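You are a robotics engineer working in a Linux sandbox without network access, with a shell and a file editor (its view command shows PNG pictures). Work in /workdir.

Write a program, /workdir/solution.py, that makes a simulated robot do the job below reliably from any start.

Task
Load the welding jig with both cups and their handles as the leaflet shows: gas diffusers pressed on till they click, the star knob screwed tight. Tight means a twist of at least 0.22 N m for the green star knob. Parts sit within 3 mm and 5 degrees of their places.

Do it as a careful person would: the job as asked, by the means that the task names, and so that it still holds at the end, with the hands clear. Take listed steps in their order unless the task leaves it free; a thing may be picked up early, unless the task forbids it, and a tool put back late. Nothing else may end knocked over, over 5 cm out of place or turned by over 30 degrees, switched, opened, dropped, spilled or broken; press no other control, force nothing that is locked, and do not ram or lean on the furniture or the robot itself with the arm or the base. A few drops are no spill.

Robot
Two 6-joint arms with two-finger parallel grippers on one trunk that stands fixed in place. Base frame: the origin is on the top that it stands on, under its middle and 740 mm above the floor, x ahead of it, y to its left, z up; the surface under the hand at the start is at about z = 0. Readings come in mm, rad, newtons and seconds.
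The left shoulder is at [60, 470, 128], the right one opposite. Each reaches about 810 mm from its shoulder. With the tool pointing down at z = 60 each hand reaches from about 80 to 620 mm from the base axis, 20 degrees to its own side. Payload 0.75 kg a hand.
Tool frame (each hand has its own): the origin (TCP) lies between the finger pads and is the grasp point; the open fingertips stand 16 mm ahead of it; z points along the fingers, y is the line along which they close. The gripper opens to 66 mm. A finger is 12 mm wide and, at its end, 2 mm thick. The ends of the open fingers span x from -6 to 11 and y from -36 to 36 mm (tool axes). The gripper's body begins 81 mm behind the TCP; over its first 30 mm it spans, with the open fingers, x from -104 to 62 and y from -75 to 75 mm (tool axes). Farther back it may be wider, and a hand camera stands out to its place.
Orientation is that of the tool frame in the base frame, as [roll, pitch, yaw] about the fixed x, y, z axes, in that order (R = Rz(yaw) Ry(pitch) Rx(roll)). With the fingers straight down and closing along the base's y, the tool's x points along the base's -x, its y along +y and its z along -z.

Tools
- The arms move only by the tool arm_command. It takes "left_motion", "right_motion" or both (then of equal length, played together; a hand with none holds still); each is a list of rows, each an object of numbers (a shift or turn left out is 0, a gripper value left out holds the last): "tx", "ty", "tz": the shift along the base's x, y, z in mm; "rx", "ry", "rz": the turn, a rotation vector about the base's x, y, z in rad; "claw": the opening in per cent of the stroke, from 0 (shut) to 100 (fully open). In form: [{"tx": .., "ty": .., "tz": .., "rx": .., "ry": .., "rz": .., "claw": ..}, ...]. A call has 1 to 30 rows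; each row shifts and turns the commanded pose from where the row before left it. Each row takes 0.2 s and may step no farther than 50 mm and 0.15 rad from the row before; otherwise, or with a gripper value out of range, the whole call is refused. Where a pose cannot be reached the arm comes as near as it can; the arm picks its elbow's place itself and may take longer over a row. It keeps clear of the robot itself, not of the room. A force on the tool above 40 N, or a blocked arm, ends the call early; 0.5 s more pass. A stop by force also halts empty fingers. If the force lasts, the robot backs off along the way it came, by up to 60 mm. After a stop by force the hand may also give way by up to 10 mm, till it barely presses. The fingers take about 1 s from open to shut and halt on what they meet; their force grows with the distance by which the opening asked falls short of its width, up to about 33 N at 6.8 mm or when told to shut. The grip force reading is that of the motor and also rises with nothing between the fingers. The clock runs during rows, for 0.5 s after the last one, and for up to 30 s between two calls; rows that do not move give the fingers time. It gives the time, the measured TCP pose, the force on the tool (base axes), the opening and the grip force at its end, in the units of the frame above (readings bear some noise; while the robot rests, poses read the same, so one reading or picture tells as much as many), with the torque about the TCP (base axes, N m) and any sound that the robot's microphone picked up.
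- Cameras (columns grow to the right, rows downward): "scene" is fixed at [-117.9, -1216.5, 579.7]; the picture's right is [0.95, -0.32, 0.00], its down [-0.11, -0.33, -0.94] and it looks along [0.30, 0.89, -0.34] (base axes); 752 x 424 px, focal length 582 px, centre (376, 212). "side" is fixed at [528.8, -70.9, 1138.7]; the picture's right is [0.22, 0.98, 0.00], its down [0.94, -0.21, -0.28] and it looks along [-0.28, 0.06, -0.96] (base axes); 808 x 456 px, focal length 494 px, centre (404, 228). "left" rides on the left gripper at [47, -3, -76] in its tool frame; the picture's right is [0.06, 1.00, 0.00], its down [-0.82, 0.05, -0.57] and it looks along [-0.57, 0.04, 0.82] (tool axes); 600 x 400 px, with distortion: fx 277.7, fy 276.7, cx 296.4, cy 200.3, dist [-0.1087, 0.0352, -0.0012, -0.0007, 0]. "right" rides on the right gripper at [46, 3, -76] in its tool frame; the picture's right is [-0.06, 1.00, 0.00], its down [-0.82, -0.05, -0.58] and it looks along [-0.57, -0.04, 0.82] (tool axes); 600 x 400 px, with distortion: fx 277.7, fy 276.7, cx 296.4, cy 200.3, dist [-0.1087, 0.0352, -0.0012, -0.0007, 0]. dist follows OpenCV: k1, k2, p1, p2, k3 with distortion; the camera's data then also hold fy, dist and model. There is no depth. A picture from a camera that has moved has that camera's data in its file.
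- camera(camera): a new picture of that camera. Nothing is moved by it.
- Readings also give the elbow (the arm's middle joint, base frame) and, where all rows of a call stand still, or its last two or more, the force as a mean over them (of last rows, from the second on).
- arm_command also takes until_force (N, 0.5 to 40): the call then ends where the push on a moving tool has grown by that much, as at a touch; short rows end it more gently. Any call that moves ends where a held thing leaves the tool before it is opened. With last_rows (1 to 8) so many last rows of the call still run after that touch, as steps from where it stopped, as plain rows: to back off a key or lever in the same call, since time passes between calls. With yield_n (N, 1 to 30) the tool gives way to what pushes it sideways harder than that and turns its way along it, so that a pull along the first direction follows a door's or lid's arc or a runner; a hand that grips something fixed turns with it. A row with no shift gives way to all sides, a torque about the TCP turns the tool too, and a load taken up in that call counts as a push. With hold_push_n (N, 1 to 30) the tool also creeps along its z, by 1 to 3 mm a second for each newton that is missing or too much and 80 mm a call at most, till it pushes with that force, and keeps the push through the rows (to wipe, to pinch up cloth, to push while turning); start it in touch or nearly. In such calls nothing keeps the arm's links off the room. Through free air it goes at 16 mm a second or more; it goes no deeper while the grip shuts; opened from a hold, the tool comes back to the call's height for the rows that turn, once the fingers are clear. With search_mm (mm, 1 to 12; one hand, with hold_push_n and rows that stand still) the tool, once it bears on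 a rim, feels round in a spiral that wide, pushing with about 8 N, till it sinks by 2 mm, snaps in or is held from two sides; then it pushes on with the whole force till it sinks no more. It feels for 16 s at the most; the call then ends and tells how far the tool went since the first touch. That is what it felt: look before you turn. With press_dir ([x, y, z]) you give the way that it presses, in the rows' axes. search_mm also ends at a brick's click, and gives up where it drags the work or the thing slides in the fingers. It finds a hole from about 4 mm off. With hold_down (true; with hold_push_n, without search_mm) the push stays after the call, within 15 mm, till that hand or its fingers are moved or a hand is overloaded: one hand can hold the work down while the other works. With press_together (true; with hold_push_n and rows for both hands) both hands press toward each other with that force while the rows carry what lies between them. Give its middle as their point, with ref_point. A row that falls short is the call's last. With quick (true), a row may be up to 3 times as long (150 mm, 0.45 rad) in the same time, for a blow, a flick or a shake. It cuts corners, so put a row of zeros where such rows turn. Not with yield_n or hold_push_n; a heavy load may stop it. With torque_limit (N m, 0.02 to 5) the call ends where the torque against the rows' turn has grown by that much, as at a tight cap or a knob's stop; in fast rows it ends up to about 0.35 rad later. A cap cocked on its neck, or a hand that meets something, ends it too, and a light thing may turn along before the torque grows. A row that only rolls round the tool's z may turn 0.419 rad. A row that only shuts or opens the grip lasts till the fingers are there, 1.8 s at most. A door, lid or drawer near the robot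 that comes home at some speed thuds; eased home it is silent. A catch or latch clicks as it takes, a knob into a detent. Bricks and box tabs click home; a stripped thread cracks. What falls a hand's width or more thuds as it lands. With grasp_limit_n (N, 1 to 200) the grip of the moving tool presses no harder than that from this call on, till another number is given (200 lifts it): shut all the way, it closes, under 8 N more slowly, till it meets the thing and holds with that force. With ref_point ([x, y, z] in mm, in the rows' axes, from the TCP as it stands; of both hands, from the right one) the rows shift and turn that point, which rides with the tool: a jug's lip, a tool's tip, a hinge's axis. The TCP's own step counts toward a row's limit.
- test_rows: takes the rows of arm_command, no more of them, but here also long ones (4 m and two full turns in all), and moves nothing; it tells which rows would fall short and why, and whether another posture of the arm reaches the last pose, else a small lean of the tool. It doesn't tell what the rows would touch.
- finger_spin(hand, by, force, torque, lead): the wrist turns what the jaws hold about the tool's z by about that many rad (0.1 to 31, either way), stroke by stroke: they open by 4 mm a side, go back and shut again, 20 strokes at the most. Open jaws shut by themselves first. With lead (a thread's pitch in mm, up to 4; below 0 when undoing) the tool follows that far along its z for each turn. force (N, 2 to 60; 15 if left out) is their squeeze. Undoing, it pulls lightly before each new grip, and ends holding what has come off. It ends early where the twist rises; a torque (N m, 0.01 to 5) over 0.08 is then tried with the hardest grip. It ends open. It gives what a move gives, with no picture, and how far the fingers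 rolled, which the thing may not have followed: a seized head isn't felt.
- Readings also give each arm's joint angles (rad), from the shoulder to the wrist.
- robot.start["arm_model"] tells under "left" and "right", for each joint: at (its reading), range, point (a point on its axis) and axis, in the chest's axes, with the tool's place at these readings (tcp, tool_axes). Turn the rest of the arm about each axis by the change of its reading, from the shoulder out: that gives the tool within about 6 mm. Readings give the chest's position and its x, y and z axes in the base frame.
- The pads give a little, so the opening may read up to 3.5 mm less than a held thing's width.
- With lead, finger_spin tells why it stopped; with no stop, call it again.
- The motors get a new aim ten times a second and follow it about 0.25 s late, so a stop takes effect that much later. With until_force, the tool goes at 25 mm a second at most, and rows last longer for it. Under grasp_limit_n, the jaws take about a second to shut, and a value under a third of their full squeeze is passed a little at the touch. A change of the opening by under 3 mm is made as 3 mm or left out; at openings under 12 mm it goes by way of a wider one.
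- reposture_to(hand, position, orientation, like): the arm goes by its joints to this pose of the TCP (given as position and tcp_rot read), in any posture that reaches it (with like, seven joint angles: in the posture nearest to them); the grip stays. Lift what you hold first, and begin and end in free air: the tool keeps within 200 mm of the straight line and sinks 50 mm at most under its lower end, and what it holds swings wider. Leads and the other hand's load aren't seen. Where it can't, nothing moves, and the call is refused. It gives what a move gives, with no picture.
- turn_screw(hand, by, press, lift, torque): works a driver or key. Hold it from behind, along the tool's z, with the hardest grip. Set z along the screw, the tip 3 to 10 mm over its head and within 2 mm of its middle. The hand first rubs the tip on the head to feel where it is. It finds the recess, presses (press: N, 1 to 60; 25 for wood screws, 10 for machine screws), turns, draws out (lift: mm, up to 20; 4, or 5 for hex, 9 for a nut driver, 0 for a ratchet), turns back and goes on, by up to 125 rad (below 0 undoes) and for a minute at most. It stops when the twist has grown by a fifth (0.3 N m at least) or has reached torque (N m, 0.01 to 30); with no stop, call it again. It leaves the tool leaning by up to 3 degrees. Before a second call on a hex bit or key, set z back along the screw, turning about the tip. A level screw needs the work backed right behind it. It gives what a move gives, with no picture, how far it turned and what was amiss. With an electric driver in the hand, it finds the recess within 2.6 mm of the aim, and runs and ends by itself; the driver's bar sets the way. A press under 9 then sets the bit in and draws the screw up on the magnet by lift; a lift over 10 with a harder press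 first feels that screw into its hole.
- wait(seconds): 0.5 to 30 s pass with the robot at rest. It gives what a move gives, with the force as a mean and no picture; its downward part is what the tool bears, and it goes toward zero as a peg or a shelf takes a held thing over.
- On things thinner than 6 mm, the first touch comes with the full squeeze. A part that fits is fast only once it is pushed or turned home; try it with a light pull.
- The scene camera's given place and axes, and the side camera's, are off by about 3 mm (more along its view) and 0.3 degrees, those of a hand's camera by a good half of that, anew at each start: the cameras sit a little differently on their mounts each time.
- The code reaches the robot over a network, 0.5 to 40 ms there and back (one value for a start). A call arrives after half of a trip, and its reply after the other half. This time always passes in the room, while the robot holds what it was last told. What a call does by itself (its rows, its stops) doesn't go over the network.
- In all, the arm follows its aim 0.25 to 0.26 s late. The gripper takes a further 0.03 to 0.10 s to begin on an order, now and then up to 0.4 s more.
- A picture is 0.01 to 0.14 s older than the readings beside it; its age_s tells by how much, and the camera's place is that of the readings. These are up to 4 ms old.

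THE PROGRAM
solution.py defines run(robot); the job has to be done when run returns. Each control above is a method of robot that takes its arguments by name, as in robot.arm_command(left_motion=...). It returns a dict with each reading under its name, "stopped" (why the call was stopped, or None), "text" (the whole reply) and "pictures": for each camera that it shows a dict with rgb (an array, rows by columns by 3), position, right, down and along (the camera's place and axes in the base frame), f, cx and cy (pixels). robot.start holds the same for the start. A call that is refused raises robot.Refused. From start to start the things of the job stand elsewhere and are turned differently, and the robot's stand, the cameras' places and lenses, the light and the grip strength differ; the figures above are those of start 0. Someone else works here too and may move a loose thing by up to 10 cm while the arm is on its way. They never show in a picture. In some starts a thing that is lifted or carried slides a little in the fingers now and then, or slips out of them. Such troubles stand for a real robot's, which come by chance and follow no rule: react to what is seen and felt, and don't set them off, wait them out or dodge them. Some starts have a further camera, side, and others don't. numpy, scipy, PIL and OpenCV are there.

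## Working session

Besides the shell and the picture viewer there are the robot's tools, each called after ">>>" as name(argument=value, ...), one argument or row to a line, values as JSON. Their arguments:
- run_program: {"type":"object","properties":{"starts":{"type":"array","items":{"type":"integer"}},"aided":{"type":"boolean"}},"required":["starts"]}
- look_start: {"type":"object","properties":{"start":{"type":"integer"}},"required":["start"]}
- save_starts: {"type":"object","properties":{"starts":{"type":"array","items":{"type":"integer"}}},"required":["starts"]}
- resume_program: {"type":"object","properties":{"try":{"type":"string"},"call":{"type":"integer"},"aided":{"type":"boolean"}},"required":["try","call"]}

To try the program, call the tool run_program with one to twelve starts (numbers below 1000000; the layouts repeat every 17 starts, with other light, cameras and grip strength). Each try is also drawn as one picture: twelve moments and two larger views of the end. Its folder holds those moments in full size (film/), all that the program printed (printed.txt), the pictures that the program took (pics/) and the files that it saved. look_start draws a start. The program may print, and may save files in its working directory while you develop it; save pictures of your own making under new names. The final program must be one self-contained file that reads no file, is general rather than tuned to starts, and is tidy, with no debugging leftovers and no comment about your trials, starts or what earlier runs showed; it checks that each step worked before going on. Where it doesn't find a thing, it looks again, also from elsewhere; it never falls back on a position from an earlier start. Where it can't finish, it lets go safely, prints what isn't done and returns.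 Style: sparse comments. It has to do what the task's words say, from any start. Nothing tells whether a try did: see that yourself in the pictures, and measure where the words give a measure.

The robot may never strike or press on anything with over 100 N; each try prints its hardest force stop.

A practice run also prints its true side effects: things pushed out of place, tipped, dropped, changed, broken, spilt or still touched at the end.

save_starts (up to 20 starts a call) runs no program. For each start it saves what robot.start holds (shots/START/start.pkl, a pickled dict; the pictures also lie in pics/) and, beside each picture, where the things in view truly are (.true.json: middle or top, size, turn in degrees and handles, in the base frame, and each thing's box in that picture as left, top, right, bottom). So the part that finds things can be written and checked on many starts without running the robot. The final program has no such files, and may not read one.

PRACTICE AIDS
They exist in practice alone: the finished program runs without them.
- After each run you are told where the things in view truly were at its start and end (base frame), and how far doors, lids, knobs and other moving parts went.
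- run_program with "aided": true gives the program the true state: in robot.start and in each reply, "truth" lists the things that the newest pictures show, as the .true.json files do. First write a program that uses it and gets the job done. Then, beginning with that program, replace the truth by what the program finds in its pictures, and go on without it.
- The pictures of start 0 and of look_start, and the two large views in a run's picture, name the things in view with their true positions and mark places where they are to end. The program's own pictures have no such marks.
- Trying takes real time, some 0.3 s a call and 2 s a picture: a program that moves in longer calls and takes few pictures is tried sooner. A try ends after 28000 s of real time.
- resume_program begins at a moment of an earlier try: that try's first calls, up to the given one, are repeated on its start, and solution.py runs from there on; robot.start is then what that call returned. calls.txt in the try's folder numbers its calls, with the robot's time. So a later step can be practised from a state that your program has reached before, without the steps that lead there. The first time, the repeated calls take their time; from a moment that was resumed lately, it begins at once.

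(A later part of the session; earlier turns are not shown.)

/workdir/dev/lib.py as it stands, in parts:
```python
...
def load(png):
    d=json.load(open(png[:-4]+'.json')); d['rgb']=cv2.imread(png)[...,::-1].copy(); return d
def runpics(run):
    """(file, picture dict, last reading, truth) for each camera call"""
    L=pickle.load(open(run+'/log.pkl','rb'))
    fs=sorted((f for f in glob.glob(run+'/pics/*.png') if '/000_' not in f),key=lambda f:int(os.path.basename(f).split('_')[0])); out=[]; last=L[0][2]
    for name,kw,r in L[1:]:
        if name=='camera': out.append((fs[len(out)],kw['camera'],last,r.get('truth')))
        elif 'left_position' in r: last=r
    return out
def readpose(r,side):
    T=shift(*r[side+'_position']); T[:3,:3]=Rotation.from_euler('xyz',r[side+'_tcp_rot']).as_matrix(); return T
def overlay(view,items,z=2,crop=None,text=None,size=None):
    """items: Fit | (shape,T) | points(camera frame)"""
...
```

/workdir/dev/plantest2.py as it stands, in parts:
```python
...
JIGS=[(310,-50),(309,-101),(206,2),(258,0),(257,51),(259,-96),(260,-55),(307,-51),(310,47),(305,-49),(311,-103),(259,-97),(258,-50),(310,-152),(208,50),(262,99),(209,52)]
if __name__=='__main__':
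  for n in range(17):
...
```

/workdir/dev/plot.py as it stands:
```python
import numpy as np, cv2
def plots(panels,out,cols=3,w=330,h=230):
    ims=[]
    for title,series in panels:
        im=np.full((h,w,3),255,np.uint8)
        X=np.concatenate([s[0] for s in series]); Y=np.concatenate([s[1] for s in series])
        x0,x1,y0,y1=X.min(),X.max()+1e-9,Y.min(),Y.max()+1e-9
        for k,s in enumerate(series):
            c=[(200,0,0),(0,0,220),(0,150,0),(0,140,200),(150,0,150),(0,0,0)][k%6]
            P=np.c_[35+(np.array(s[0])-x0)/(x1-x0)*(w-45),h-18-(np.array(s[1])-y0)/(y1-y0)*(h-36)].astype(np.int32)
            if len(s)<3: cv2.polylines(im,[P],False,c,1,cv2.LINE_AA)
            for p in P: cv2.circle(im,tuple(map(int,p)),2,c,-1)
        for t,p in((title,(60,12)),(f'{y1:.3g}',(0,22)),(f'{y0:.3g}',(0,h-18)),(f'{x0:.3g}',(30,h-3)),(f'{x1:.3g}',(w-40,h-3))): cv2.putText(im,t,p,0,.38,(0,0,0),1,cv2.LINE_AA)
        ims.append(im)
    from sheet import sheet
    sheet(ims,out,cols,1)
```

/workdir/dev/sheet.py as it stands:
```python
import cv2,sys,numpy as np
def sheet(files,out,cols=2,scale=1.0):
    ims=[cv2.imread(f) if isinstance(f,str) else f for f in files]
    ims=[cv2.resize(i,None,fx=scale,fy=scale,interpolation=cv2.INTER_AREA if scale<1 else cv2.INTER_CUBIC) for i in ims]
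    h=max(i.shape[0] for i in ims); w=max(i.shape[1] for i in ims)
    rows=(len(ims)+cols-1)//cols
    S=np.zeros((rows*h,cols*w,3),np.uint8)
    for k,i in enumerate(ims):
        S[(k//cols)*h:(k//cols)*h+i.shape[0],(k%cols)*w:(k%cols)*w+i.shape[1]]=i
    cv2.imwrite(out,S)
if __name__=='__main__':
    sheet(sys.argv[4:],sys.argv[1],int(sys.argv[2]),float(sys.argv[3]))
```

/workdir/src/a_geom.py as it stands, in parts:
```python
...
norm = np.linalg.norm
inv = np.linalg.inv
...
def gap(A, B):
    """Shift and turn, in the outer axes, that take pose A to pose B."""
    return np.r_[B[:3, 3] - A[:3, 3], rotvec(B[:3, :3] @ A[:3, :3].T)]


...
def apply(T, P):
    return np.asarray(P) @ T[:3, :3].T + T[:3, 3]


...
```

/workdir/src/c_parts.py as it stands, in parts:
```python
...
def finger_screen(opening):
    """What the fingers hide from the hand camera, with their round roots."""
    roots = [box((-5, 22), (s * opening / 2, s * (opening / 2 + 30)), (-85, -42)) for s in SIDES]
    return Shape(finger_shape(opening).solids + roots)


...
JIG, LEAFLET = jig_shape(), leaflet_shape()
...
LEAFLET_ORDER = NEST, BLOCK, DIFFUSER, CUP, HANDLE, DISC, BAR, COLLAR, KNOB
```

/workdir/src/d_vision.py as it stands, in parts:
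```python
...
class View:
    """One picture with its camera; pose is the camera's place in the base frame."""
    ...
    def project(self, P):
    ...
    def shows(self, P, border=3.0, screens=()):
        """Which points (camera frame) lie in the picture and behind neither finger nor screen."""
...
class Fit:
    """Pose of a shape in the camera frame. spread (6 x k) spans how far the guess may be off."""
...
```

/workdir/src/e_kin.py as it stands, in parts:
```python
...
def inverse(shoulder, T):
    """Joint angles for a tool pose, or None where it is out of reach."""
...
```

```bash
cd /workdir && cat > dev/notes.py <<'E'
import pickle,sys,numpy as np
np.set_printoptions(precision=1,suppress=True,linewidth=220)
def tw(t): return np.r_[t[:3],np.degrees(t[3:])]
def fmt(x):
    if isinstance(x,np.ndarray):
        if x.shape==(4,4): return '@'+str(x[:3,3].round().astype(int))
        if x.shape==(6,): return str(tw(x))
        return str(x)
    if isinstance(x,float): return '%.2f'%x
    return str(x)[:300]
if __name__=='__main__':
    N=pickle.load(open('/workdir/runs/'+sys.argv[1]+'/notes.pkl','rb'))
    a,b=(int(sys.argv[2]),int(sys.argv[3])) if len(sys.argv)>3 else (0,1e9)
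    tags=sys.argv[4:]
    for i,t,args,k in N:
        if a<=i<=b and (t in tags if tags else t not in('view',)): print(i,t,' '.join(fmt(x) for x in args if not(t=='fit' and getattr(x,'shape',0)==(4,4))).replace('  ',' ').replace('  ',' '))
E
python3 dev/notes.py 009_start3; python3 dev/notes.py 009_start9 20 100; python3 - <<'E'
import pickle
L=pickle.load(open('/workdir/runs/009_start3/log.pkl','rb'))
print(sum(r.get('wall',0) for _,_,r in L), L[-1][2]['cpu'], sum(r.get('wall',0) for n,_,r in L if n=='camera'))
E
```

```text
6 jig left 0.85 709.33 [20.3 7.2 6.1 0.4 -2.4 1.8]
8 jig left 0.71 934.25 [-5.4 8.8 -3. -0. -0.2 0.2]
10 jig left 0.57 740.82 [-0.3 0.8 0.7 0. 0.2 -0.1]
12 jig left 0.53 1041.49 [-0.1 -1.4 -0.2 0.2 0.1 0.3]
14 jig left 0.62 908.42 [-1.5 -0.3 0.8 0. 0.3 0.2]
17 jig right 0.97 717.70 [ 5.6 9.8 -0.3 0.8 -0.5 0.9]
19 jig right 0.97 954.61 [-2. -1.9 0.2 -0.1 0.1 -0.1]
21 jig right 0.99 807.64 [-0.4 -0.3 -0.2 0.2 -0.1 -0. ]
23 jig right 0.94 1012.51 [-0.4 0.2 0. 0. 0. 0. ]
25 jig right 0.94 895.15 [ 0.1 0.3 -0.6 0.2 0.1 -0.1]
26 move copper nest left 0.99 @[-5 0 19] @[229 354 0] @[ 0 60 14]
28 jig left 0.00 0.00 [ 0. 0. -0. -0. 0. 0.]
28 fit copper nest 1.00 350.73 [-0.6 -2.6 0.5 -0. 0. -0. ]
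31 grip copper nest 57.80 [ 1.8 -1.1 1.3 -0. -0.5 0.1]
34 jig left 0.83 951.97 [ 5.2 -5.1 1.9 -0.5 -0.1 0.3]
34 fit copper nest 1.00 500.64 [ 0.8 -0.1 -0.2 -0. 1.1 0.1]
34 inhand [ 0.8 -0.1 -0.2 -0. 1.1 0.1]
43 jig left 0.95 795.40 [ 0.4 0.5 -0.1 -0.2 -0.2 -0.2]
43 fit copper nest 1.00 500.65 [-0. -0. -0. -0. 0.2 -0. ]
43 inhand [-0. -0. -0. -0. 0.2 -0. ]
46 over [ 0.3 0.2 11.9 0. -0.1 0. ]
47 down [ 0.1 -0.1 0.8 0.1 0.2 0. ]
50 jig left 0.97 869.46 [ 0.5 -1.2 0.4 0.1 0.1 -0.3]
50 fit copper nest 1.00 368.72 [-0.4 -0.2 0.9 0. -0.1 0. ]
50 move copper nest right 1.87 @[-1 0 20] @[118 46 0] @[ 0 -60 14]
53 jig right 0.85 505.05 [-0.3 -0.8 0.2 0.1 -0. 0.1]
53 fit copper nest 0.94 345.07 [ 2.1 3.3 -0.6 -0. -0. 0. ]
58 grip copper nest 58.10 [-1.5 -2.3 -3. -0.6 0.3 -0.1]
61 jig right 0.94 495.36 [-0.3 0.6 -0.2 -0.1 0. 0.1]
61 fit copper nest 0.72 486.63 [-1.2 -0. -2.4 -0.4 -0.8 -0.1]
61 inhand [-1.2 -0. -2.4 -0.4 -0.8 -0.1]
69 jig right 0.95 485.10 [-0.1 0.4 -0.3 -0. 0. 0. ]
69 fit copper nest 0.71 477.90 [-0.5 0. -0.6 -0.1 0.9 0. ]
69 inhand [-0.5 0. -0.6 -0.1 0.9 0. ]
73 over [-0. 0.1 12.1 -0.1 0.1 -0.2]
74 down [ 0.2 0.1 0.7 -0.1 0.1 -0.3]
77 jig right 0.85 1119.72 [ 0.4 -0.3 0. -0.1 -0.1 0. ]
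77 fit copper nest 0.69 353.15 [-0.1 0.3 0.2 -0.1 -0.2 0. ]
77 move blue handle block right 0.64 @[ 3 0 38] @[ 61 -189 0] @[ 0 -106 14]
79 jig right 0.97 379.20 [-0.1 0.3 -0. -0. -0. -0. ]
79 fit blue handle block 0.69 251.16 [-2.9 3.5 -0.1 -0. -0. 0. ]
83 grip blue handle block 25.50 [ 1.4 -1.4 -0.6 -0.4 -0.1 0.3]
87 jig right 0.95 424.90 [ 0.3 -0.2 -0.4 0. 0. -0. ]
87 fit blue handle block 0.27 290.39 [-1.1 0. -1.4 0.4 -0.8 0.6]
87 fit blue handle block 0.51 278.15 [ 1. -0. -4.5 0. -0.4 0.1]
96 jig right 0.91 398.10 [ 0.2 0.1 -0.1 0. 0. -0. ]
96 fit blue handle block 0.37 225.92 [-1.1 -0. -1.4 0.4 -0.8 0.7]
96 fit blue handle block 0.62 232.06 [ 1.3 -0.2 -4.6 -0.2 -0.9 0.2]
96 inhand [ 1.3 -0.2 -4.6 -0.2 -0.9 0.2]
103 over [ 0.9 0.5 13.7 0.1 -0.2 0.1]
104 down [-0.3 -0.8 0. -0.2 0.1 -0. ]
107 jig right 0.99 567.09 [-0.2 -0. -0.2 0. -0. -0. ]
107 fit blue handle block 0.82 218.28 [ 0.4 -0.2 -0.6 0.2 0.3 -0.5]
107 move blue handle block left 0.73 @[ 3 0 38] @[126 166 0] @[ 0 106 14]
110 jig left 0.89 357.26 [-0.7 0.3 -0.3 0. -0.1 -0. ]
110 fit blue handle block 0.89 253.36 [ 0.7 3.4 -0.2 -0. -0. 0.2]
112 grip blue handle block 25.50 [-0.1 0.9 -0.5 0.1 0. 0.3]
116 jig left 0.89 410.02 [ 0.5 0.8 -0.3 -0.1 -0. 0. ]
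116 fit blue handle block 0.85 283.59 [-1.2 0.4 -1.2 0.5 0.2 -0.3]
116 inhand [-1.2 0.4 -1.2 0.5 0.2 -0.3]
125 jig left 0.95 407.43 [ 0.6 0.7 -0.4 -0.1 -0. 0.1]
125 fit blue handle block 0.42 289.06 [ 0.9 -0.1 1.2 -0.2 1.1 -0.8]
125 fit blue handle block 0.91 255.86 [-4.6 0.1 2.2 -0.2 11.3 -0.1]
125 inhand [-4.6 0.1 2.2 -0.2 11.3 -0.1]
132 over [-0.5 -0.2 11.7 0. 0.2 0.1]
133 down [ 0.4 -0.3 5.6 -0.4 -0.1 0. ]
136 jig left 0.89 526.11 [ 1. -0.3 0.1 -0. 0. 0.1]
136 fit blue handle block 0.39 237.52 [-0.1 -0.3 0.4 0.1 0.1 -0. ]
136 move gas diffuser right 0.88 @[-5 0 28] @[ 164 -219 0] @[ 44 -100 19]
139 jig right 0.81 166.78 [-0.2 0. -0. -0. -0. 0. ]
139 fit gas diffuser 0.66 135.73 [ 2.3 3.7 0. -0. 0. -0. ]
144 grip gas diffuser 17.00 [-0.9 -0.2 -0.8 0.1 0.3 -0. ]
147 jig right 0.99 399.83 [-0.2 0.1 0.1 -0. -0. -0. ]
147 fit gas diffuser 0.70 219.29 [ 0.8 -0.1 -0.2 -0.2 -1.4 0.1]
147 inhand [ 0.8 -0.1 -0.2 -0.2 -1.4 0.1]
151 jig right 1.00 390.67 [-0.2 -0.1 0. -0. -0. -0. ]
151 fit gas diffuser 0.61 226.48 [ 1.1 -0.1 -0.2 -0.2 -1.4 0. ]
151 inhand [ 1.1 -0.1 -0.2 -0.2 -1.4 0. ]
156 over [ 0.1 0.3 15.8 -0. 0.1 -0.1]
157 down [ 6.5 -0.3 9.6 0.8 -0.9 -0.5]
158 press 5 [ 8.1 -2.8 2.9 0.4 -0.8 -0.6] [2.2, -4.0, 13.2]
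159 press 9 [ 8.3 -2.8 2.4 0.5 -0.9 -0.4] [1.2, -4.6, 18.4]
160 press 13 [ 9.8 -3.4 -2.4 0.7 -1.1 -0.6] [2.6, -5.3, 16.9]
161 press 17 [12.4 -3.7 -9.6 0.8 -1.2 -0.9] [4.6, -2.1, 10.7]
162 press 21 [ 13.6 -4.3 -12.9 0.7 -1.2 -1.1] [4.8, -2.1, 11.3]
163 press 25 [ 14.2 -4.3 -16.7 0.8 -1.3 -1.2] [4.2, -1.2, 12.2]
164 press 29 [ 14.2 -4.1 -17. 0.9 -1.3 -1.2] [4.7, -3.9, 19.7]
165 press 33 [ 14.2 -4.1 -17.1 0.9 -1.3 -1.3] [2.2, -7.4, 26.6]
166 press 37 [ 14.2 -4.1 -17.1 1. -1.4 -1.3] [-0.9, -9.6, 33.9]
167 trouble the right arm stopped: stopped in row 3 (right hand): the force on the tool passed its limit at 46 N (the readings are from after the stop); the commanded pose is now the measured one
21 jig right 1.00 929.46 [-0.3 -0.3 -0.6 0. -0.2 0. ]
23 jig right 1.00 616.16 [-0.1 -0.3 -0.1 0.1 -0. -0. ]
25 jig right 0.97 604.37 [ 0.5 -0.3 -0.4 0.1 0. 0.1]
26 move copper nest left 0.97 @[-5 0 19] @[ 66 202 0] @[ 0 60 14]
28 jig left 0.23 587.58 [ 4.9 -13.2 11. -1. -0.2 0.1]
28 fit copper nest 0.03 343.54 [-1.1 0.1 -0. -0. -0. -0. ]
28 trouble the copper nest is not where it was
31 move copper nest left 0.97 @[-5 0 19] @[ 66 202 0] @[ 0 60 14]
33 jig left 0.23 589.47 [ 5. -12.8 11. -1. -0.2 0.1]
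33 fit copper nest 0.02 343.82 [-0.6 -0.2 0. 0. -0. -0. ]
33 trouble the copper nest is not where it was
36 move copper nest left 0.97 @[-5 0 19] @[ 66 202 0] @[ 0 60 14]
38 jig left 0.23 577.39 [ 5. -12.9 11.3 -1. -0.2 0. ]
38 fit copper nest 0.01 345.96 [ 0. 0.7 -0. -0. -0. 0. ]
38 trouble the copper nest is not where it was
41 move copper nest left 0.97 @[-5 0 19] @[ 66 202 0] @[ 0 60 14]
43 jig left 0.23 559.52 [ 5. -13.2 11.1 -1. -0.2 0.1]
43 fit copper nest 0.01 346.18 [ 0.7 -0.2 -0. 0. 0. 0. ]
43 trouble the copper nest is not where it was
183.42220449447632 9.837602343 38.2011022567749
```

View /workdir/runs/009_start3/film.png

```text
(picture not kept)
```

```bash
cd /workdir/dev && cat > show.py <<'E'
from lib import *
KINDS={k.name:k for k in LEAFLET_ORDER}
def runviews(run):
    run='/workdir/runs/'+run
    L=pickle.load(open(run+'/log.pkl','rb')); N=pickle.load(open(run+'/notes.pkl','rb'))
    fs=sorted((f for f in glob.glob(run+'/pics/*.png') if '/000_' not in f),key=lambda f:int(os.path.basename(f).split('_')[0]))
    idx=[i for i,c in enumerate(L) if c[0]=='camera']
    fs=fs[-len(idx):]
    files=dict(zip(idx,fs))
    def get(i):
        v=View(load(files[i])); v.notes=[(t,a) for j,t,a,k in N if j==i]; v.truth=L[i][2].get('truth'); v.name=L[i][1]['camera']
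        for t,a in v.notes:
            if t=='view':
                v.pose,g,v.level,v.mount,v.opening,v.base=a; v.rgb*=g; v.screens=[(finger_screen(v.opening),inv(v.mount))]
        return v
    return idx,get,L,N
if __name__=='__main__':
    mode=sys.argv[1]; ims=[]
    for a in sys.argv[2:]:
        if 'start' in a: idx,get,L,N=runviews(a); continue
        for i in ([j for j in idx if int(a.split('-')[0])<=j<=int(a.split('-')[-1])]):
            v=get(i); fits=[a for t,a in v.notes if t=='fit']
            items=[(KINDS[fits[-1][0]].shape,fits[-1][3])] if fits and 'f' in mode else []
            if 'j' in mode: items.append(Fit(v,JIG,inv(v.pose),[1e-3]*3+[1e-5]*3))
            if 'h' in mode and fits: items.append(Fit(v,KINDS[fits[-1][0]].shape,fits[-1][3],[1e-3]*3+[1e-5]*3))
            txt='%d '%i+('%.2f'%fits[-1][1] if fits else '')
            ims.append(overlay(v,items,crop='auto',size=390,text=txt) if 'c' in mode else overlay(v,items,z=.66 if 's' in mode else 2 if 'b' in mode else 1,text=txt))
    sheet(ims,'/workdir/pics/s.png',min(len(ims),4 if 'c' in mode or 's' in mode else 3 if len(ims)>4 else 2))
E
export OMP_NUM_THREADS=1 OPENBLAS_NUM_THREADS=1; python3 show.py hc 009_start3 69 77 79 87 96 107 116 125 136 139 147 151; cp ../pics/s.png ../pics/s2.png;  python3 show.py j 009_start3 8 12 009_start9 6 8; python3 notes.py 009_start9 0 20
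```

```text
6 jig left 0.75 657.16 [ 1.8 -19.7 7.2 -2.8 1.1 -1.8]
8 jig left 0.41 961.25 [ 6.1 -15.5 0.5 -0.1 0.4 0.1]
10 jig left 0.63 703.06 [-15.3 -10.6 -3.2 0.5 0.3 -0.2]
12 jig left 0.37 999.97 [17. 1.5 -0.7 -0.6 -0. 0.2]
14 jig left 0.31 893.77 [ 5.2 -14.8 -4.3 2.3 0.5 -0. ]
17 jig right 0.98 775.22 [-18.7 5. -0.3 2. 1.9 -1.3]
19 jig right 0.99 891.05 [-1. 4.3 -1.3 0.1 0.2 -0. ]
```

View /workdir/pics/s2.png

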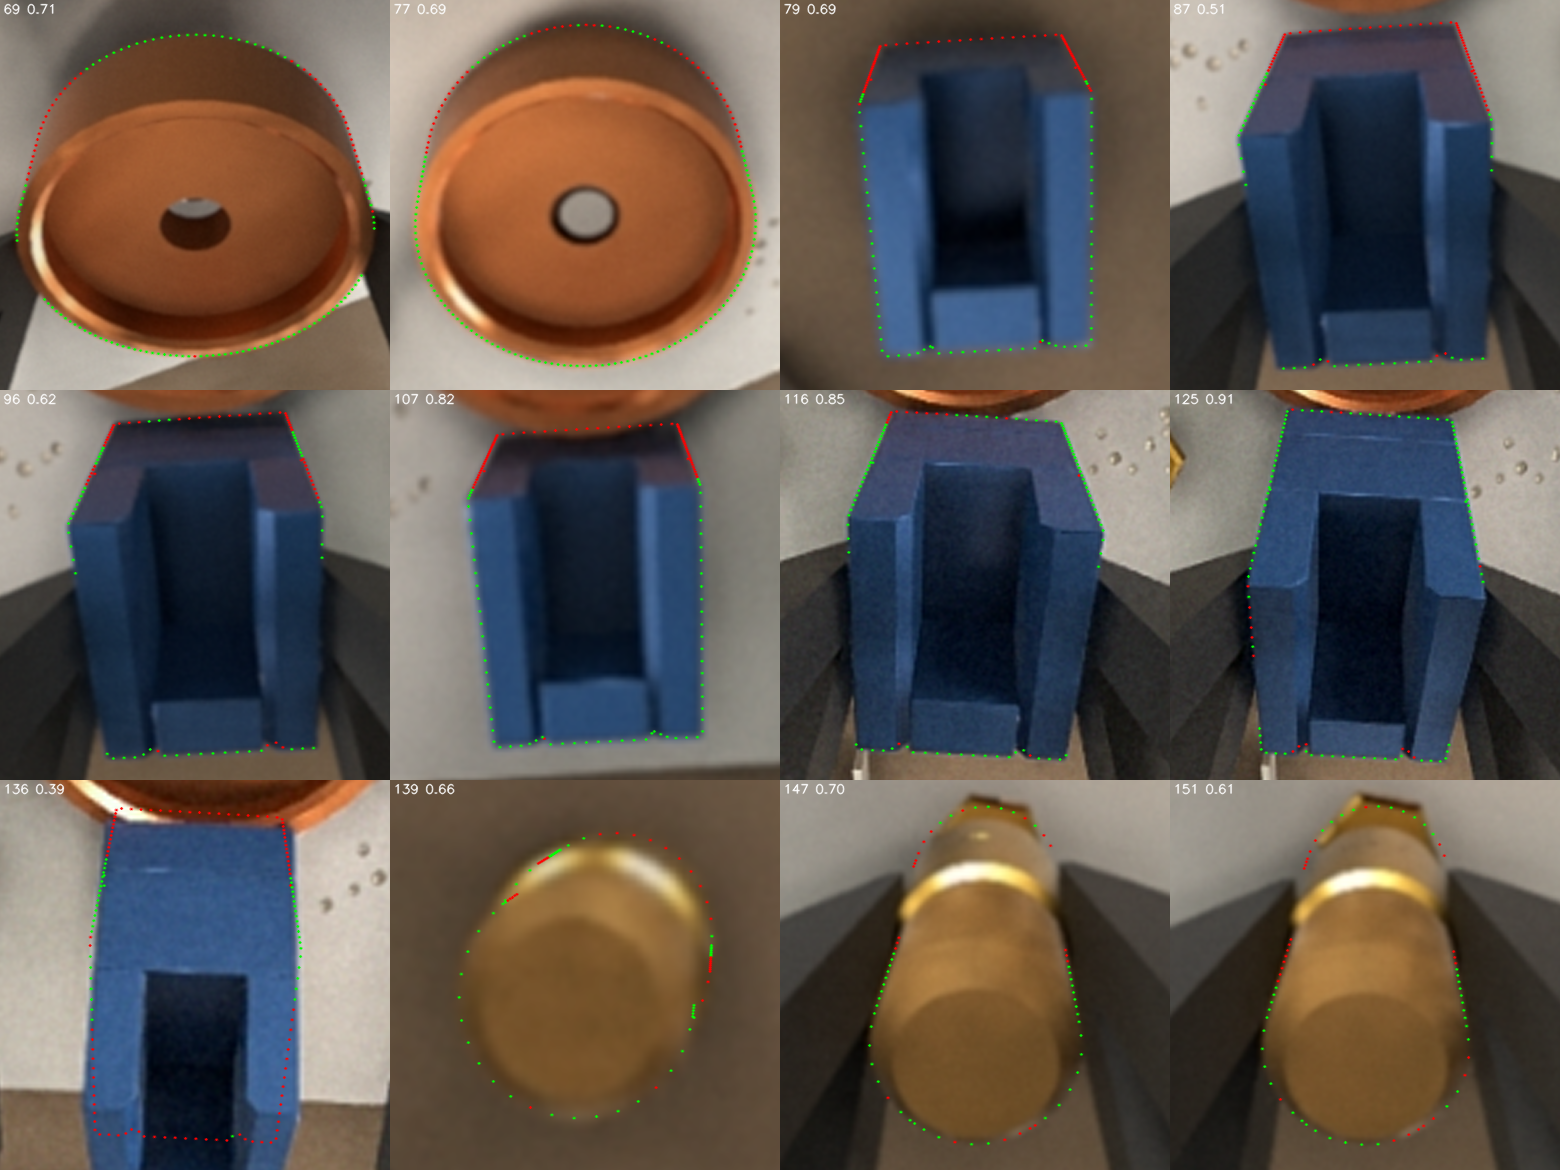

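View /workdir/pics/s.png

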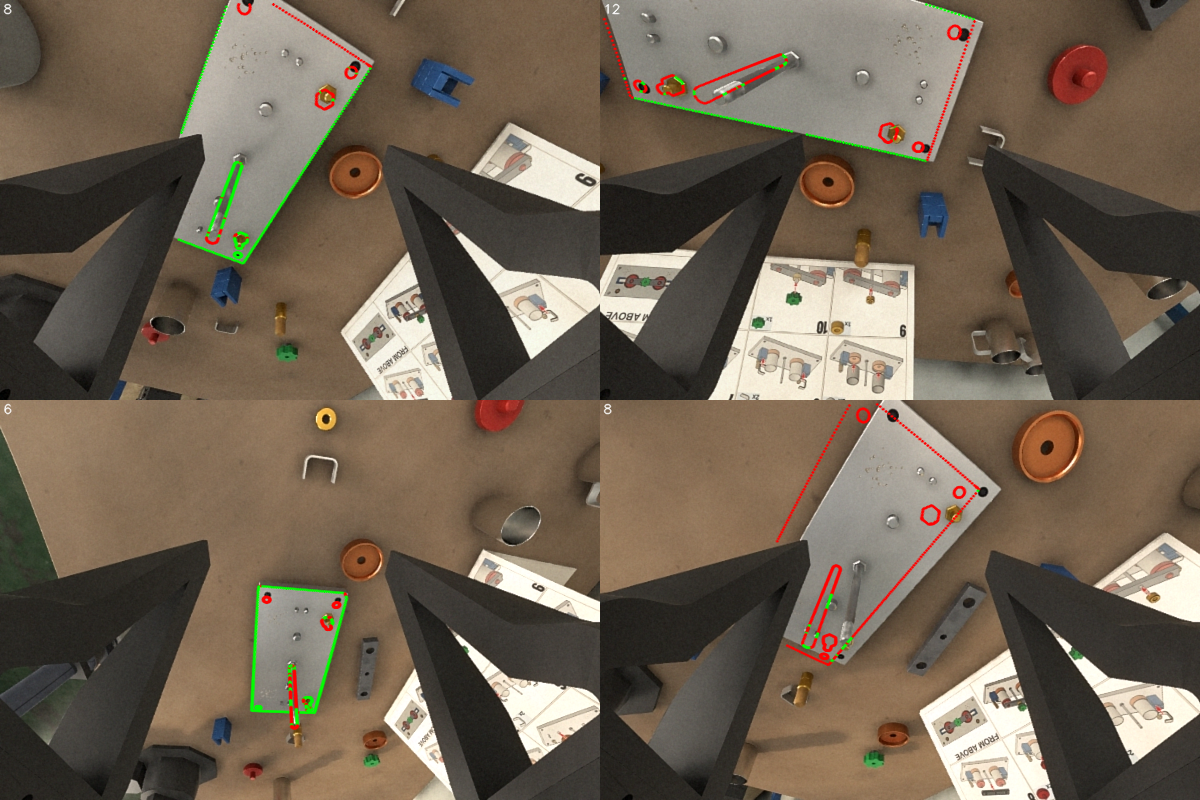

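```bash
cd /workdir && ls runs/009_start3/film runs/009_start3/pics | tail -30 | tr '\n' ' '; ls runs/009_start3/film; cd dev; python3 - <<'E'
from show import *
ims=[]
for run in ['009_start3']:
    idx,get,L,N=runviews(run)
    for i in idx:
        v=get(i)
        if not hasattr(v,'base'): continue
        for t in v.truth or []:
            if t['name']=='gas diffuser' and 'box' in t: print(i,t['box'])
        for p in [(191,95),(164,-223)]:
            P=apply(inv(v.pose),np.array([[*p,0],[*p,53.]]))
            if v.shows(P).all():
                uv=v.project(P); c=uv.mean(0); r=norm(uv[0]-uv[1])/2+18
                ims.append((r,overlay(v,[],crop=(c[0]-r,c[1]-r,c[0]+r,c[1]+r),size=390,text=str(i))))
ims=[i for r,i in sorted(ims,key=lambda x:-x[0])[:6]]
f=cv2.imread('/workdir/runs/009_start3/film.png')[665:865,855:1055]; ims.append(cv2.resize(f,(390,390),interpolation=cv2.INTER_CUBIC))
fs=runpics('/workdir/runs/007_start0'); f=cv2.imread(fs[9][0]); ims.append(f[:390,105:495])
sheet(ims,'/workdir/pics/s.png',4)
E
```

```text
064_right.json 064_right.png 075_right.json 075_right.png 084_right.json 084_right.png 093_right.json 093_right.png 095_right.json 095_right.png 105_right.json 105_right.png 115_right.json 115_right.png 127_right.json 127_right.png 131_left.json 131_left.png 139_left.json 139_left.png 148_left.json 148_left.png 160_left.json 160_left.png 164_right.json 164_right.png 173_right.json 173_right.png 177_right.json 177_right.png 00_0s.png
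01_23s.png
02_37s.png
03_56s.png
04_67s.png
05_85s.png
06_97s.png
07_118s.png
08_132s.png
09_159s.png
10_179s.png
11_210s.png
```

View /workdir/pics/s.png

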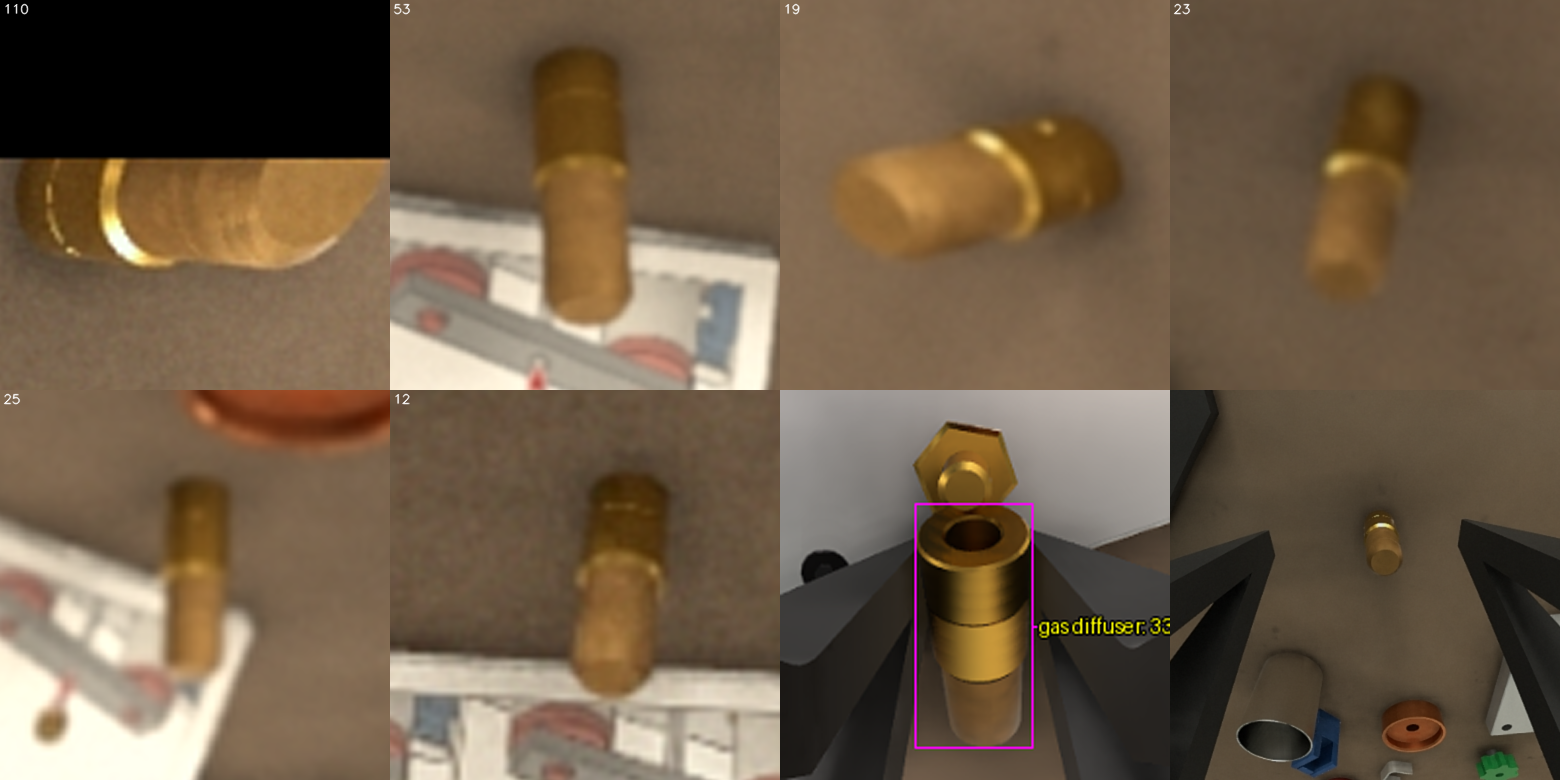

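```bash
cd /workdir/dev; cat ba1.py | head -40; python3 - <<'E'
from show import *
ims=[]
for run,ii in [('009_start3',[25,23,107,50,14]),('009_start9',[25,21])]:
    idx,get,L,N=runviews(run)
    for i in ii:
        v=get(i)
        for p in [(58,138,12),(58,-138,12),(-58,138,12),(-58,-138,12),(0,111,20),(0,-111,20),(44,-100,22),(0,0,125)]:
            P=apply(inv(v.pose),np.array([p],float))
            if v.shows(P,25).all() and norm(P)<235:
                c=v.project(P)[0]; r=16*277/P[0,2]
                ims.append((r,overlay(v,[(JIG,inv(v.pose))],crop=(c[0]-r,c[1]-r,c[0]+r,c[1]+r),size=300,text=str(i))))
ims=[i for r,i in ims[:20]]
sheet(ims,'/workdir/pics/s.png',5)
E
```

```text
from lib import *
from scipy.spatial import cKDTree
def finger(s,g): return Solid([(x*w,s*(g/2+t),z) for z,w,ts in((16,7,(0,3)),(-50,24,(2,24)),(-80,26,(4,26))) for x in(-1,1) for t in ts])
def jig(p):
    S=[box((-p['W'],p['W']),(-145,145),(0,p['H']),'plate',3)]
    M=[ring(p['sr'],p['H']+p['sz'],'dark',(a*p['sx'],b*p['sy'])) for a in(-1,1) for b in(-1,1)]
    if p.get('nx'):
        for b in(-1,1):
            S+=[lathe([(p['hr'],p['H']),(p['hr'],p['H']+p['hz'])],'brass',(p['nx'],b*p['ny']),6),lathe([(p['nr'],p['H']+p['hz']),(p['nr'],p['H']+p['nz']-1),(p['nr']-1,p['H']+p['nz'])],'brass',(p['nx'],b*p['ny']))]
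        S+=[lathe([(p['tr'],p['H']+8),(p['tr'],p['H']+p['tz']-1),(p['tr']-1,p['H']+p['tz'])],'any',(p['tx'],0))]
    return Shape(S,M)
def bundle(build,p,free,items,spread,iters=3):
    """items: [view,T]"""
    for it in range(iters):
        sh=build(p); alt=[build({**p,k:p[k]+.05}) for k in free]; A=np.eye(len(free))*.02; b=np.zeros(len(free)); fits=[]
        for item in items:
            v,T=item[:2]; f=Fit(v,sh,T,spread); fits.append(f)
            if f.support<.3: continue
            if len(item)==2: item[1]=f.pose
            tr=Trace(v,sh,f.pose,4); at,st=tr.peaks(); pull=st/(1+(at/(1.5 if it<iters-2 else .8))**2)**2; k=pull.argmax(1); r=at[np.arange(len(k)),k]; w=pull.max(1)*tr.weight
            G=[]
            for s2 in alt:
                t2=Trace(v,s2,f.pose,1); d,i=cKDTree(np.c_[t2.uv,t2.normal*5]).query(np.c_[tr.uv,tr.normal*5]); g=((t2.uv[i]-tr.uv)*(t2.normal[i]+tr.normal)/2).sum(1)/.05; G.append(np.where((d<3)&(abs(g)<6),g,0))
            G=np.array(G).T; J=tr.jacobian; Hh=J.T@(J*w[:,None])+np.diag(1/np.maximum(np.array(spread),1e-6)**2); C=G.T@(J*w[:,None])
            A+=G.T@(G*w[:,None])-C@inv(Hh)@C.T; b+=G.T@(w*r)-C@inv(Hh)@(J.T@(w*r)-(to_twist(inv(T)@f.pose)/np.maximum(np.array(spread),1e-3)**2 if len(item)>2 else 0))
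        d=np.linalg.solve(A,b)
        for k,x in zip(free,d): p[k]+=np.clip(1.3*x,-2,2)
    print({k:(round(float(p[k]),2),round(float(s),2)) for k,s in zip(free,np.sqrt(np.diag(inv(A))))},'support',np.array([f.support for f in fits]))
    return fits
def views(run):
    out=[]
    for f,side,r,tr in runpics(run):
        v=View(load(f)); v.side=side; v.read=readpose(r,side); v.mount=inv(v.read)@v.pose; g=r[side+'_finger_gap']; v.reading=r; v.truth=tr; v.file=f
        v.screens=[(Shape([finger(1,g),finger(-1,g)]),inv(v.mount))]; out.append(v)
    return out
if __name__=='__main__':
    V=views('runs/005_start0')[:16]+views('runs/007_start0')[:9]
    p=dict(W=65,H=15,sr=4.5,sz=.2,sx=53,sy=133)
    sh=jig(p); items=[]
    for v in V:
```

View /workdir/pics/s.png

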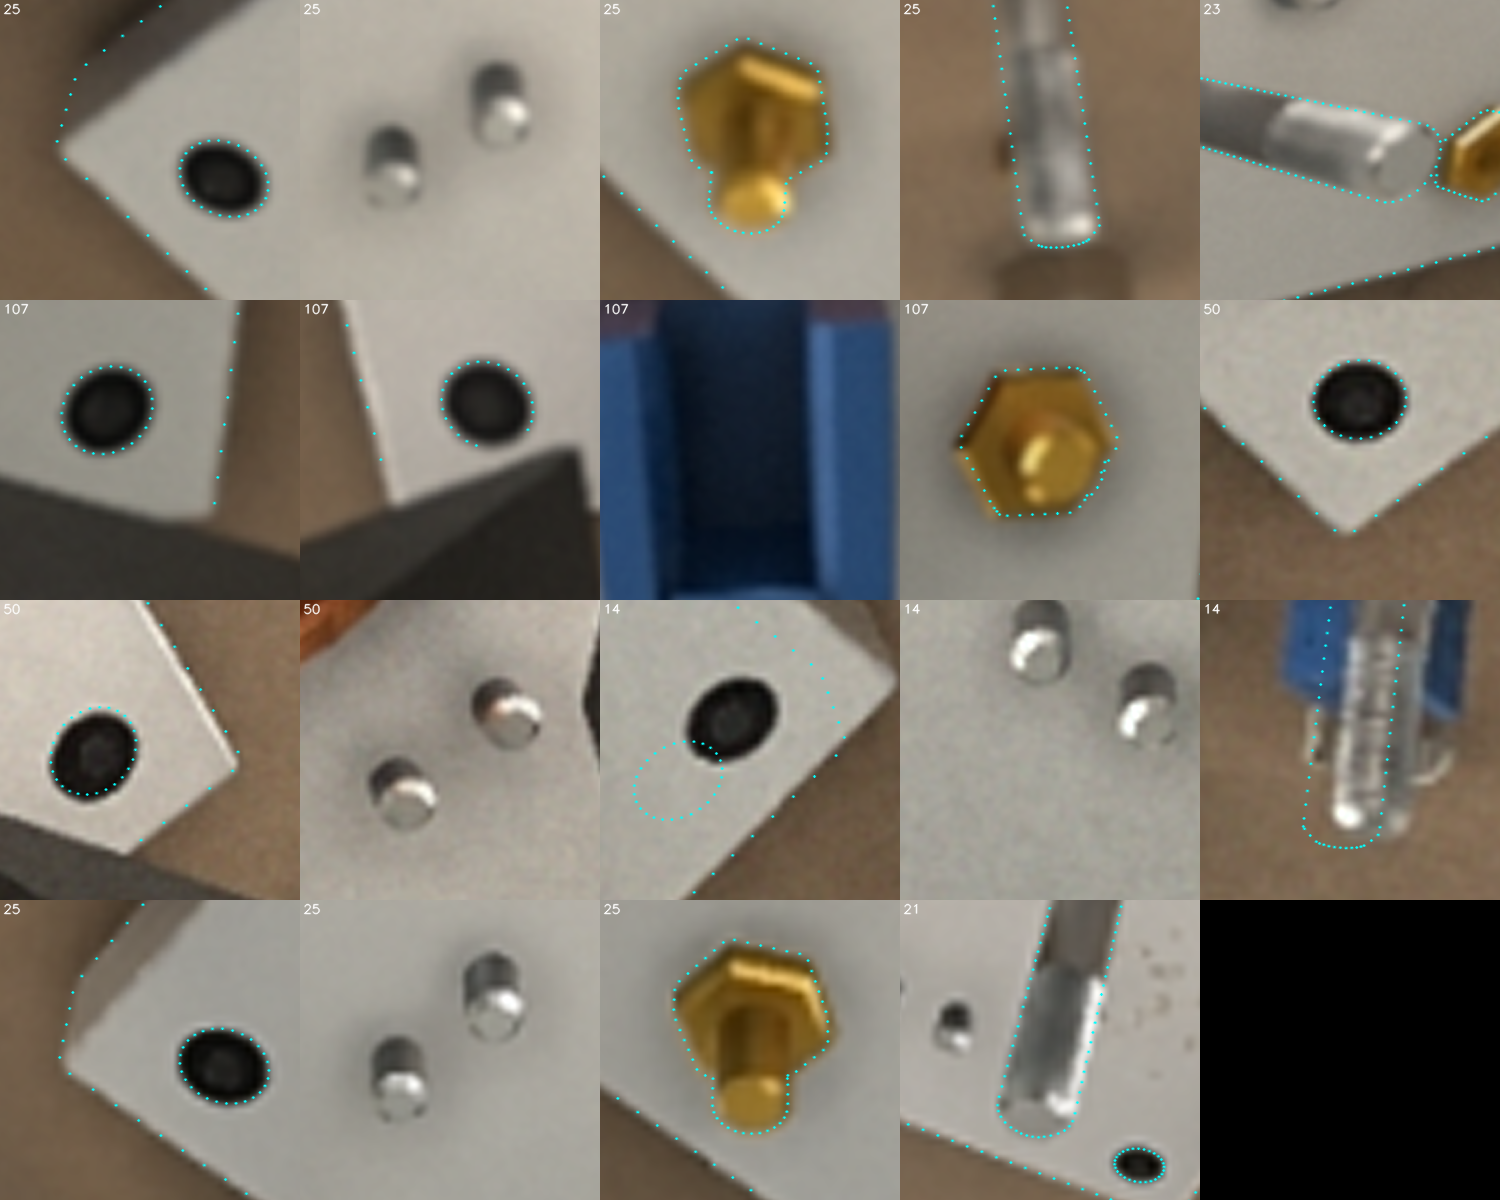

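```bash
cd /workdir/dev; cat > trace.py <<'E'
from show import *
def trace(run,a,b):
    idx,get,L,N=runviews(run); last={}
    for i,(n,kw,r) in enumerate(L):
        if 'left_position' not in r: continue
        side='left' if 'left_motion' in kw or kw.get('hand')=='left' else 'right'
        T=readpose(r,side); S=np.array([60,470*(1 if side=='left' else -1),128.]); q=inverse(S,T)
        if a<=i<=b and side in last:
            rows=kw.get(side+'_motion',[]); c=np.array([[x.get(k,0) for k in('tx','ty','tz')] for x in rows]).sum(0)
            snd=[l for l in r['text'].split('\n') if 'sound' in l.lower() or 'heard' in l.lower()]
            print(i,n[:3],side[0],len(rows),'cmd',np.round(c,1),'moved',np.round(gap(last[side][0],T)[:3],1),'dq',np.round((q-last[side][1])*1000,1),'F',r[side+'_ft_force'],'gap',r[side+'_finger_gap'],r['stopped'] or '',*snd)
        last[side]=T,q
if __name__=='__main__':
    for k in range(2,len(sys.argv),2): trace(sys.argv[1],int(sys.argv[k]),int(sys.argv[k+1]))
E
python3 trace.py 009_start3 29 47 54 59 80 84; python3 -c "
import pickle
L=pickle.load(open('/workdir/runs/009_start3/log.pkl','rb')); print(L[31][2]['text'])"
```

```text
29 arm l 5 cmd [ -9.6  10.2 -68.2] moved [ -9.9   8.6 -67. ] dq [  10.4   35.8  173.6    4.2 -212.8   -0.8] F [0.8, -0.4, 2.9] gap 66.0 
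30 arm l 1 cmd [-1.8  0.4 -0.1] moved [-1.4  0.4 -2.3] dq [ 1.3  3.1  3.7 -3.2 -0.5  5.8] F [1.2, -0.4, 1.7] gap 66.0 
31 arm l 1 cmd [0. 0. 0.] moved [-1.3  1.3 -0.1] dq [ 2.2 -0.1  1.6 -0.7  5.6  2.4] F [-2.6, 0.2, 3.0] gap 57.8 
32 arm l 3 cmd [ 4.4 -1.7 41.7] moved [-0.5  0.2 22.3] dq [  0.1 -28.5 -29.6  -0.9  65.    4. ] F [0.9, -0.3, -6.2] gap 57.8 
33 arm l 16 cmd [-232.7 -294.8   -6.7] moved [-225.9 -295.6   11.2] dq [ -752.5  -110.8   139.8  -220.6  -254.5 -1940.3] F [-0.3, -0.4, 0.4] gap 57.8 
35 arm l 2 cmd [3.1 8.1 3.1] moved [  1.1  11.1 -10.1] dq [ 21.9 -21.8  76.  -25.3 -65.3  30.8] F [2.9, -5.9, -5.3] gap 57.8 
36 arm l 1 cmd [-0.7 -3.8  4.5] moved [-0.7 -0.7  1.6] dq [ 0.5 -0.1 -5.1 -6.   7.9  1.5] F [0.1, -0.4, -6.9] gap 57.8 
37 arm l 1 cmd [-0.2  0.7 -1.9] moved [-0.1 -0.2  0.3] dq [-0.4 -0.1 -1.   0.1  1.  -0.6] F [1.6, -3.7, -4.8] gap 57.8 
38 arm l 1 cmd [-1.2  1.5 -1.9] moved [ 0.5 -0.6 -0.3] dq [ 0.4 -0.6  2.2 -1.1 -7.2 -0.7] F [5.0, -7.4, -3.6] gap 57.8 
39 arm l 1 cmd [ 0.8 -1.6 -3.1] moved [-1.   0.2 -0.3] dq [-1.2  0.5  0.3 -0.9  2.6  3.3] F [-1.2, 3.2, -4.3] gap 57.8 
40 arm l 1 cmd [ 0.5 -1.   6.9] moved [0.3 0.3 1.1] dq [-0.1 -0.4 -3.7  3.3  6.7 -2.4] F [0.1, 0.5, -6.1] gap 57.8 
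41 arm l 1 cmd [ -2.9   2.9 -10.4] moved [-1.  -0.9  0.4] dq [-2.1 -0.1 -1.1 -2.1  0.4 -1.3] F [2.4, -3.7, -1.7] gap 57.8 
42 arm l 1 cmd [ 3.6  1.9 -0.4] moved [ 1.2  1.  -2.2] dq [  3.4   0.3   7.9  -1.  -11.3   6.2] F [1.9, -4.0, -2.3] gap 57.8 
44 arm l 1 cmd [ 0.4 -5.2 10.6] moved [ 1.2 -1.3  1.9] dq [ 1.  -0.6 -5.9 -0.4  1.6  2.1] F [-0.5, 0.0, -6.8] gap 57.8 
45 arm l 1 cmd [ -3.3   2.8 -10.2] moved [-0.5 -0.3 -0.2] dq [-0.9 -0.   0.9 -1.1 -1.6 -2.2] F [2.3, -3.7, -2.0] gap 57.8 
46 arm l 1 cmd [ 0.4  1.5 -0.2] moved [-0.4  0.6 -0.6] dq [ 0.2 -0.1  2.4 -0.7 -0.3  0.9] F [1.0, -3.4, -3.3] gap 57.8 
47 arm l 4 cmd [ -0.3   0.5 -20.4] moved [ -0.3   0.1 -11. ] dq [  1.   18.8  10.1  -6.6 -23.6   9.2] F [-0.2, 2.2, 11.2] gap 57.8 
54 arm r 5 cmd [ 25.4   9.8 -59.9] moved [ 21.7   5.4 -64.5] dq [ -30.1  127.8  -14.5   -7.6 -114.8   -5.3] F [-4.1, -7.6, 0.8] gap 66.0 
55 arm r 1 cmd [0.1 0.5 0.1] moved [1.3 1.  0.4] dq [-2.2  3.3 -7.5  4.1  0.3 -5.1] F [-4.7, -8.1, 0.2] gap 66.0 
56 arm r 1 cmd [-2.9  1.1  6.7] moved [ 0.4  0.3 -0.9] dq [ 0.2 -0.4  5.1 -3.3 -9.2 14.1] F [0.9, 2.1, -1.3] gap 66.0 
57 arm r 1 cmd [0.6 1.5 2.8] moved [-0.3  1.4  3.3] dq [  0.2  -0.9  -9.9   6.1   8.7 -14.5] F [-1.6, -5.0, -1.2] gap 66.0 
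58 arm r 1 cmd [0. 0. 0.] moved [0.8 1.4 0.9] dq [ 0.7  0.7 -2.9 -3.3 -4.5  1.9] F [2.6, 4.4, 0.3] gap 58.1 
59 arm r 3 cmd [ 2.8  1.4 37.2] moved [-0.3 -1.3 15.9] dq [  0.2 -10.3 -38.3   5.5  64.5 -15.3] F [1.0, 1.8, -6.4] gap 58.1 
80 arm r 5 cmd [  0.5  -4.6 -79.6] moved [  0.3  -5.5 -70.3] dq [  -9.5   91.   133.    -1.  -229.   -10.8] F [-1.0, 1.0, 1.3] gap 40.1 
81 arm r 1 cmd [1.9 4.5 3.5] moved [ 0.4 -0.2 -1.5] dq [ 1.8  8.4 -6.8 -6.8  8.   5.6] F [-4.2, -3.4, -0.2] gap 40.1 
82 arm r 1 cmd [-3.  -0.5  5.7] moved [-1.   1.3  0.2] dq [ 3.7  0.9 -2.2  1.3  2.3 10. ] F [3.8, 3.8, -2.7] gap 40.1 
83 arm r 1 cmd [0. 0. 0.] moved [-1.1  0.7  0.2] dq [-0.  -5.2  7.2  7.7 -9.5 -4.3] F [5.5, 5.2, -0.2] gap 25.5 
84 arm r 3 cmd [ 2.3  2.9 29.8] moved [ 0.3  0.8 25.3] dq [  0.8 -42.9 -35.   -0.3  75.    1.6] F [0.8, 0.1, -5.5] gap 25.5 
clock: 50.8
left_position: [490.3, 349.2, 18.7]
left_tcp_rot: [3.11, -0.213, 2.705]
left_ft_force: [-2.6, 0.2, 3.0]
left_mean force: [-1.79, 0.04, 2.05]
left_torque: [-0.04, -0.19, 0.05]
left_finger_gap: 57.8
left_gripper_force: 21.3
left_joint angles: [0.3, 0.595, 0.0, 1.422, -0.061, 1.333, -0.12]
left_elbow: [268.0, 406.1, 343.0]
right_position: [267.1, -470.5, 292.7]
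right_tcp_rot: [3.14, -0.004, 3.126]
right_ft_force: [1.5, -0.1, -2.0]
right_mean force: [0.77, 0.01, -1.7]
right_torque: [0.04, -0.06, 0.01]
right_finger_gap: 66.0
right_gripper_force: 0.0
right_joint angles: [-0.003, -0.473, 0.0, 1.808, 0.002, 1.812, 0.01]
right_elbow: [-23.9, -470.0, 421.9]
left joints allow a turn about the tool's z of: [2.793, -3.142]
chest position: [-0.1, -0.0, 128.0]
chest axes: [[1.0, 0.0, 0.0001], [0.0, 1.0, 0.0], [-0.0001, 0.0, 1.0]]
```

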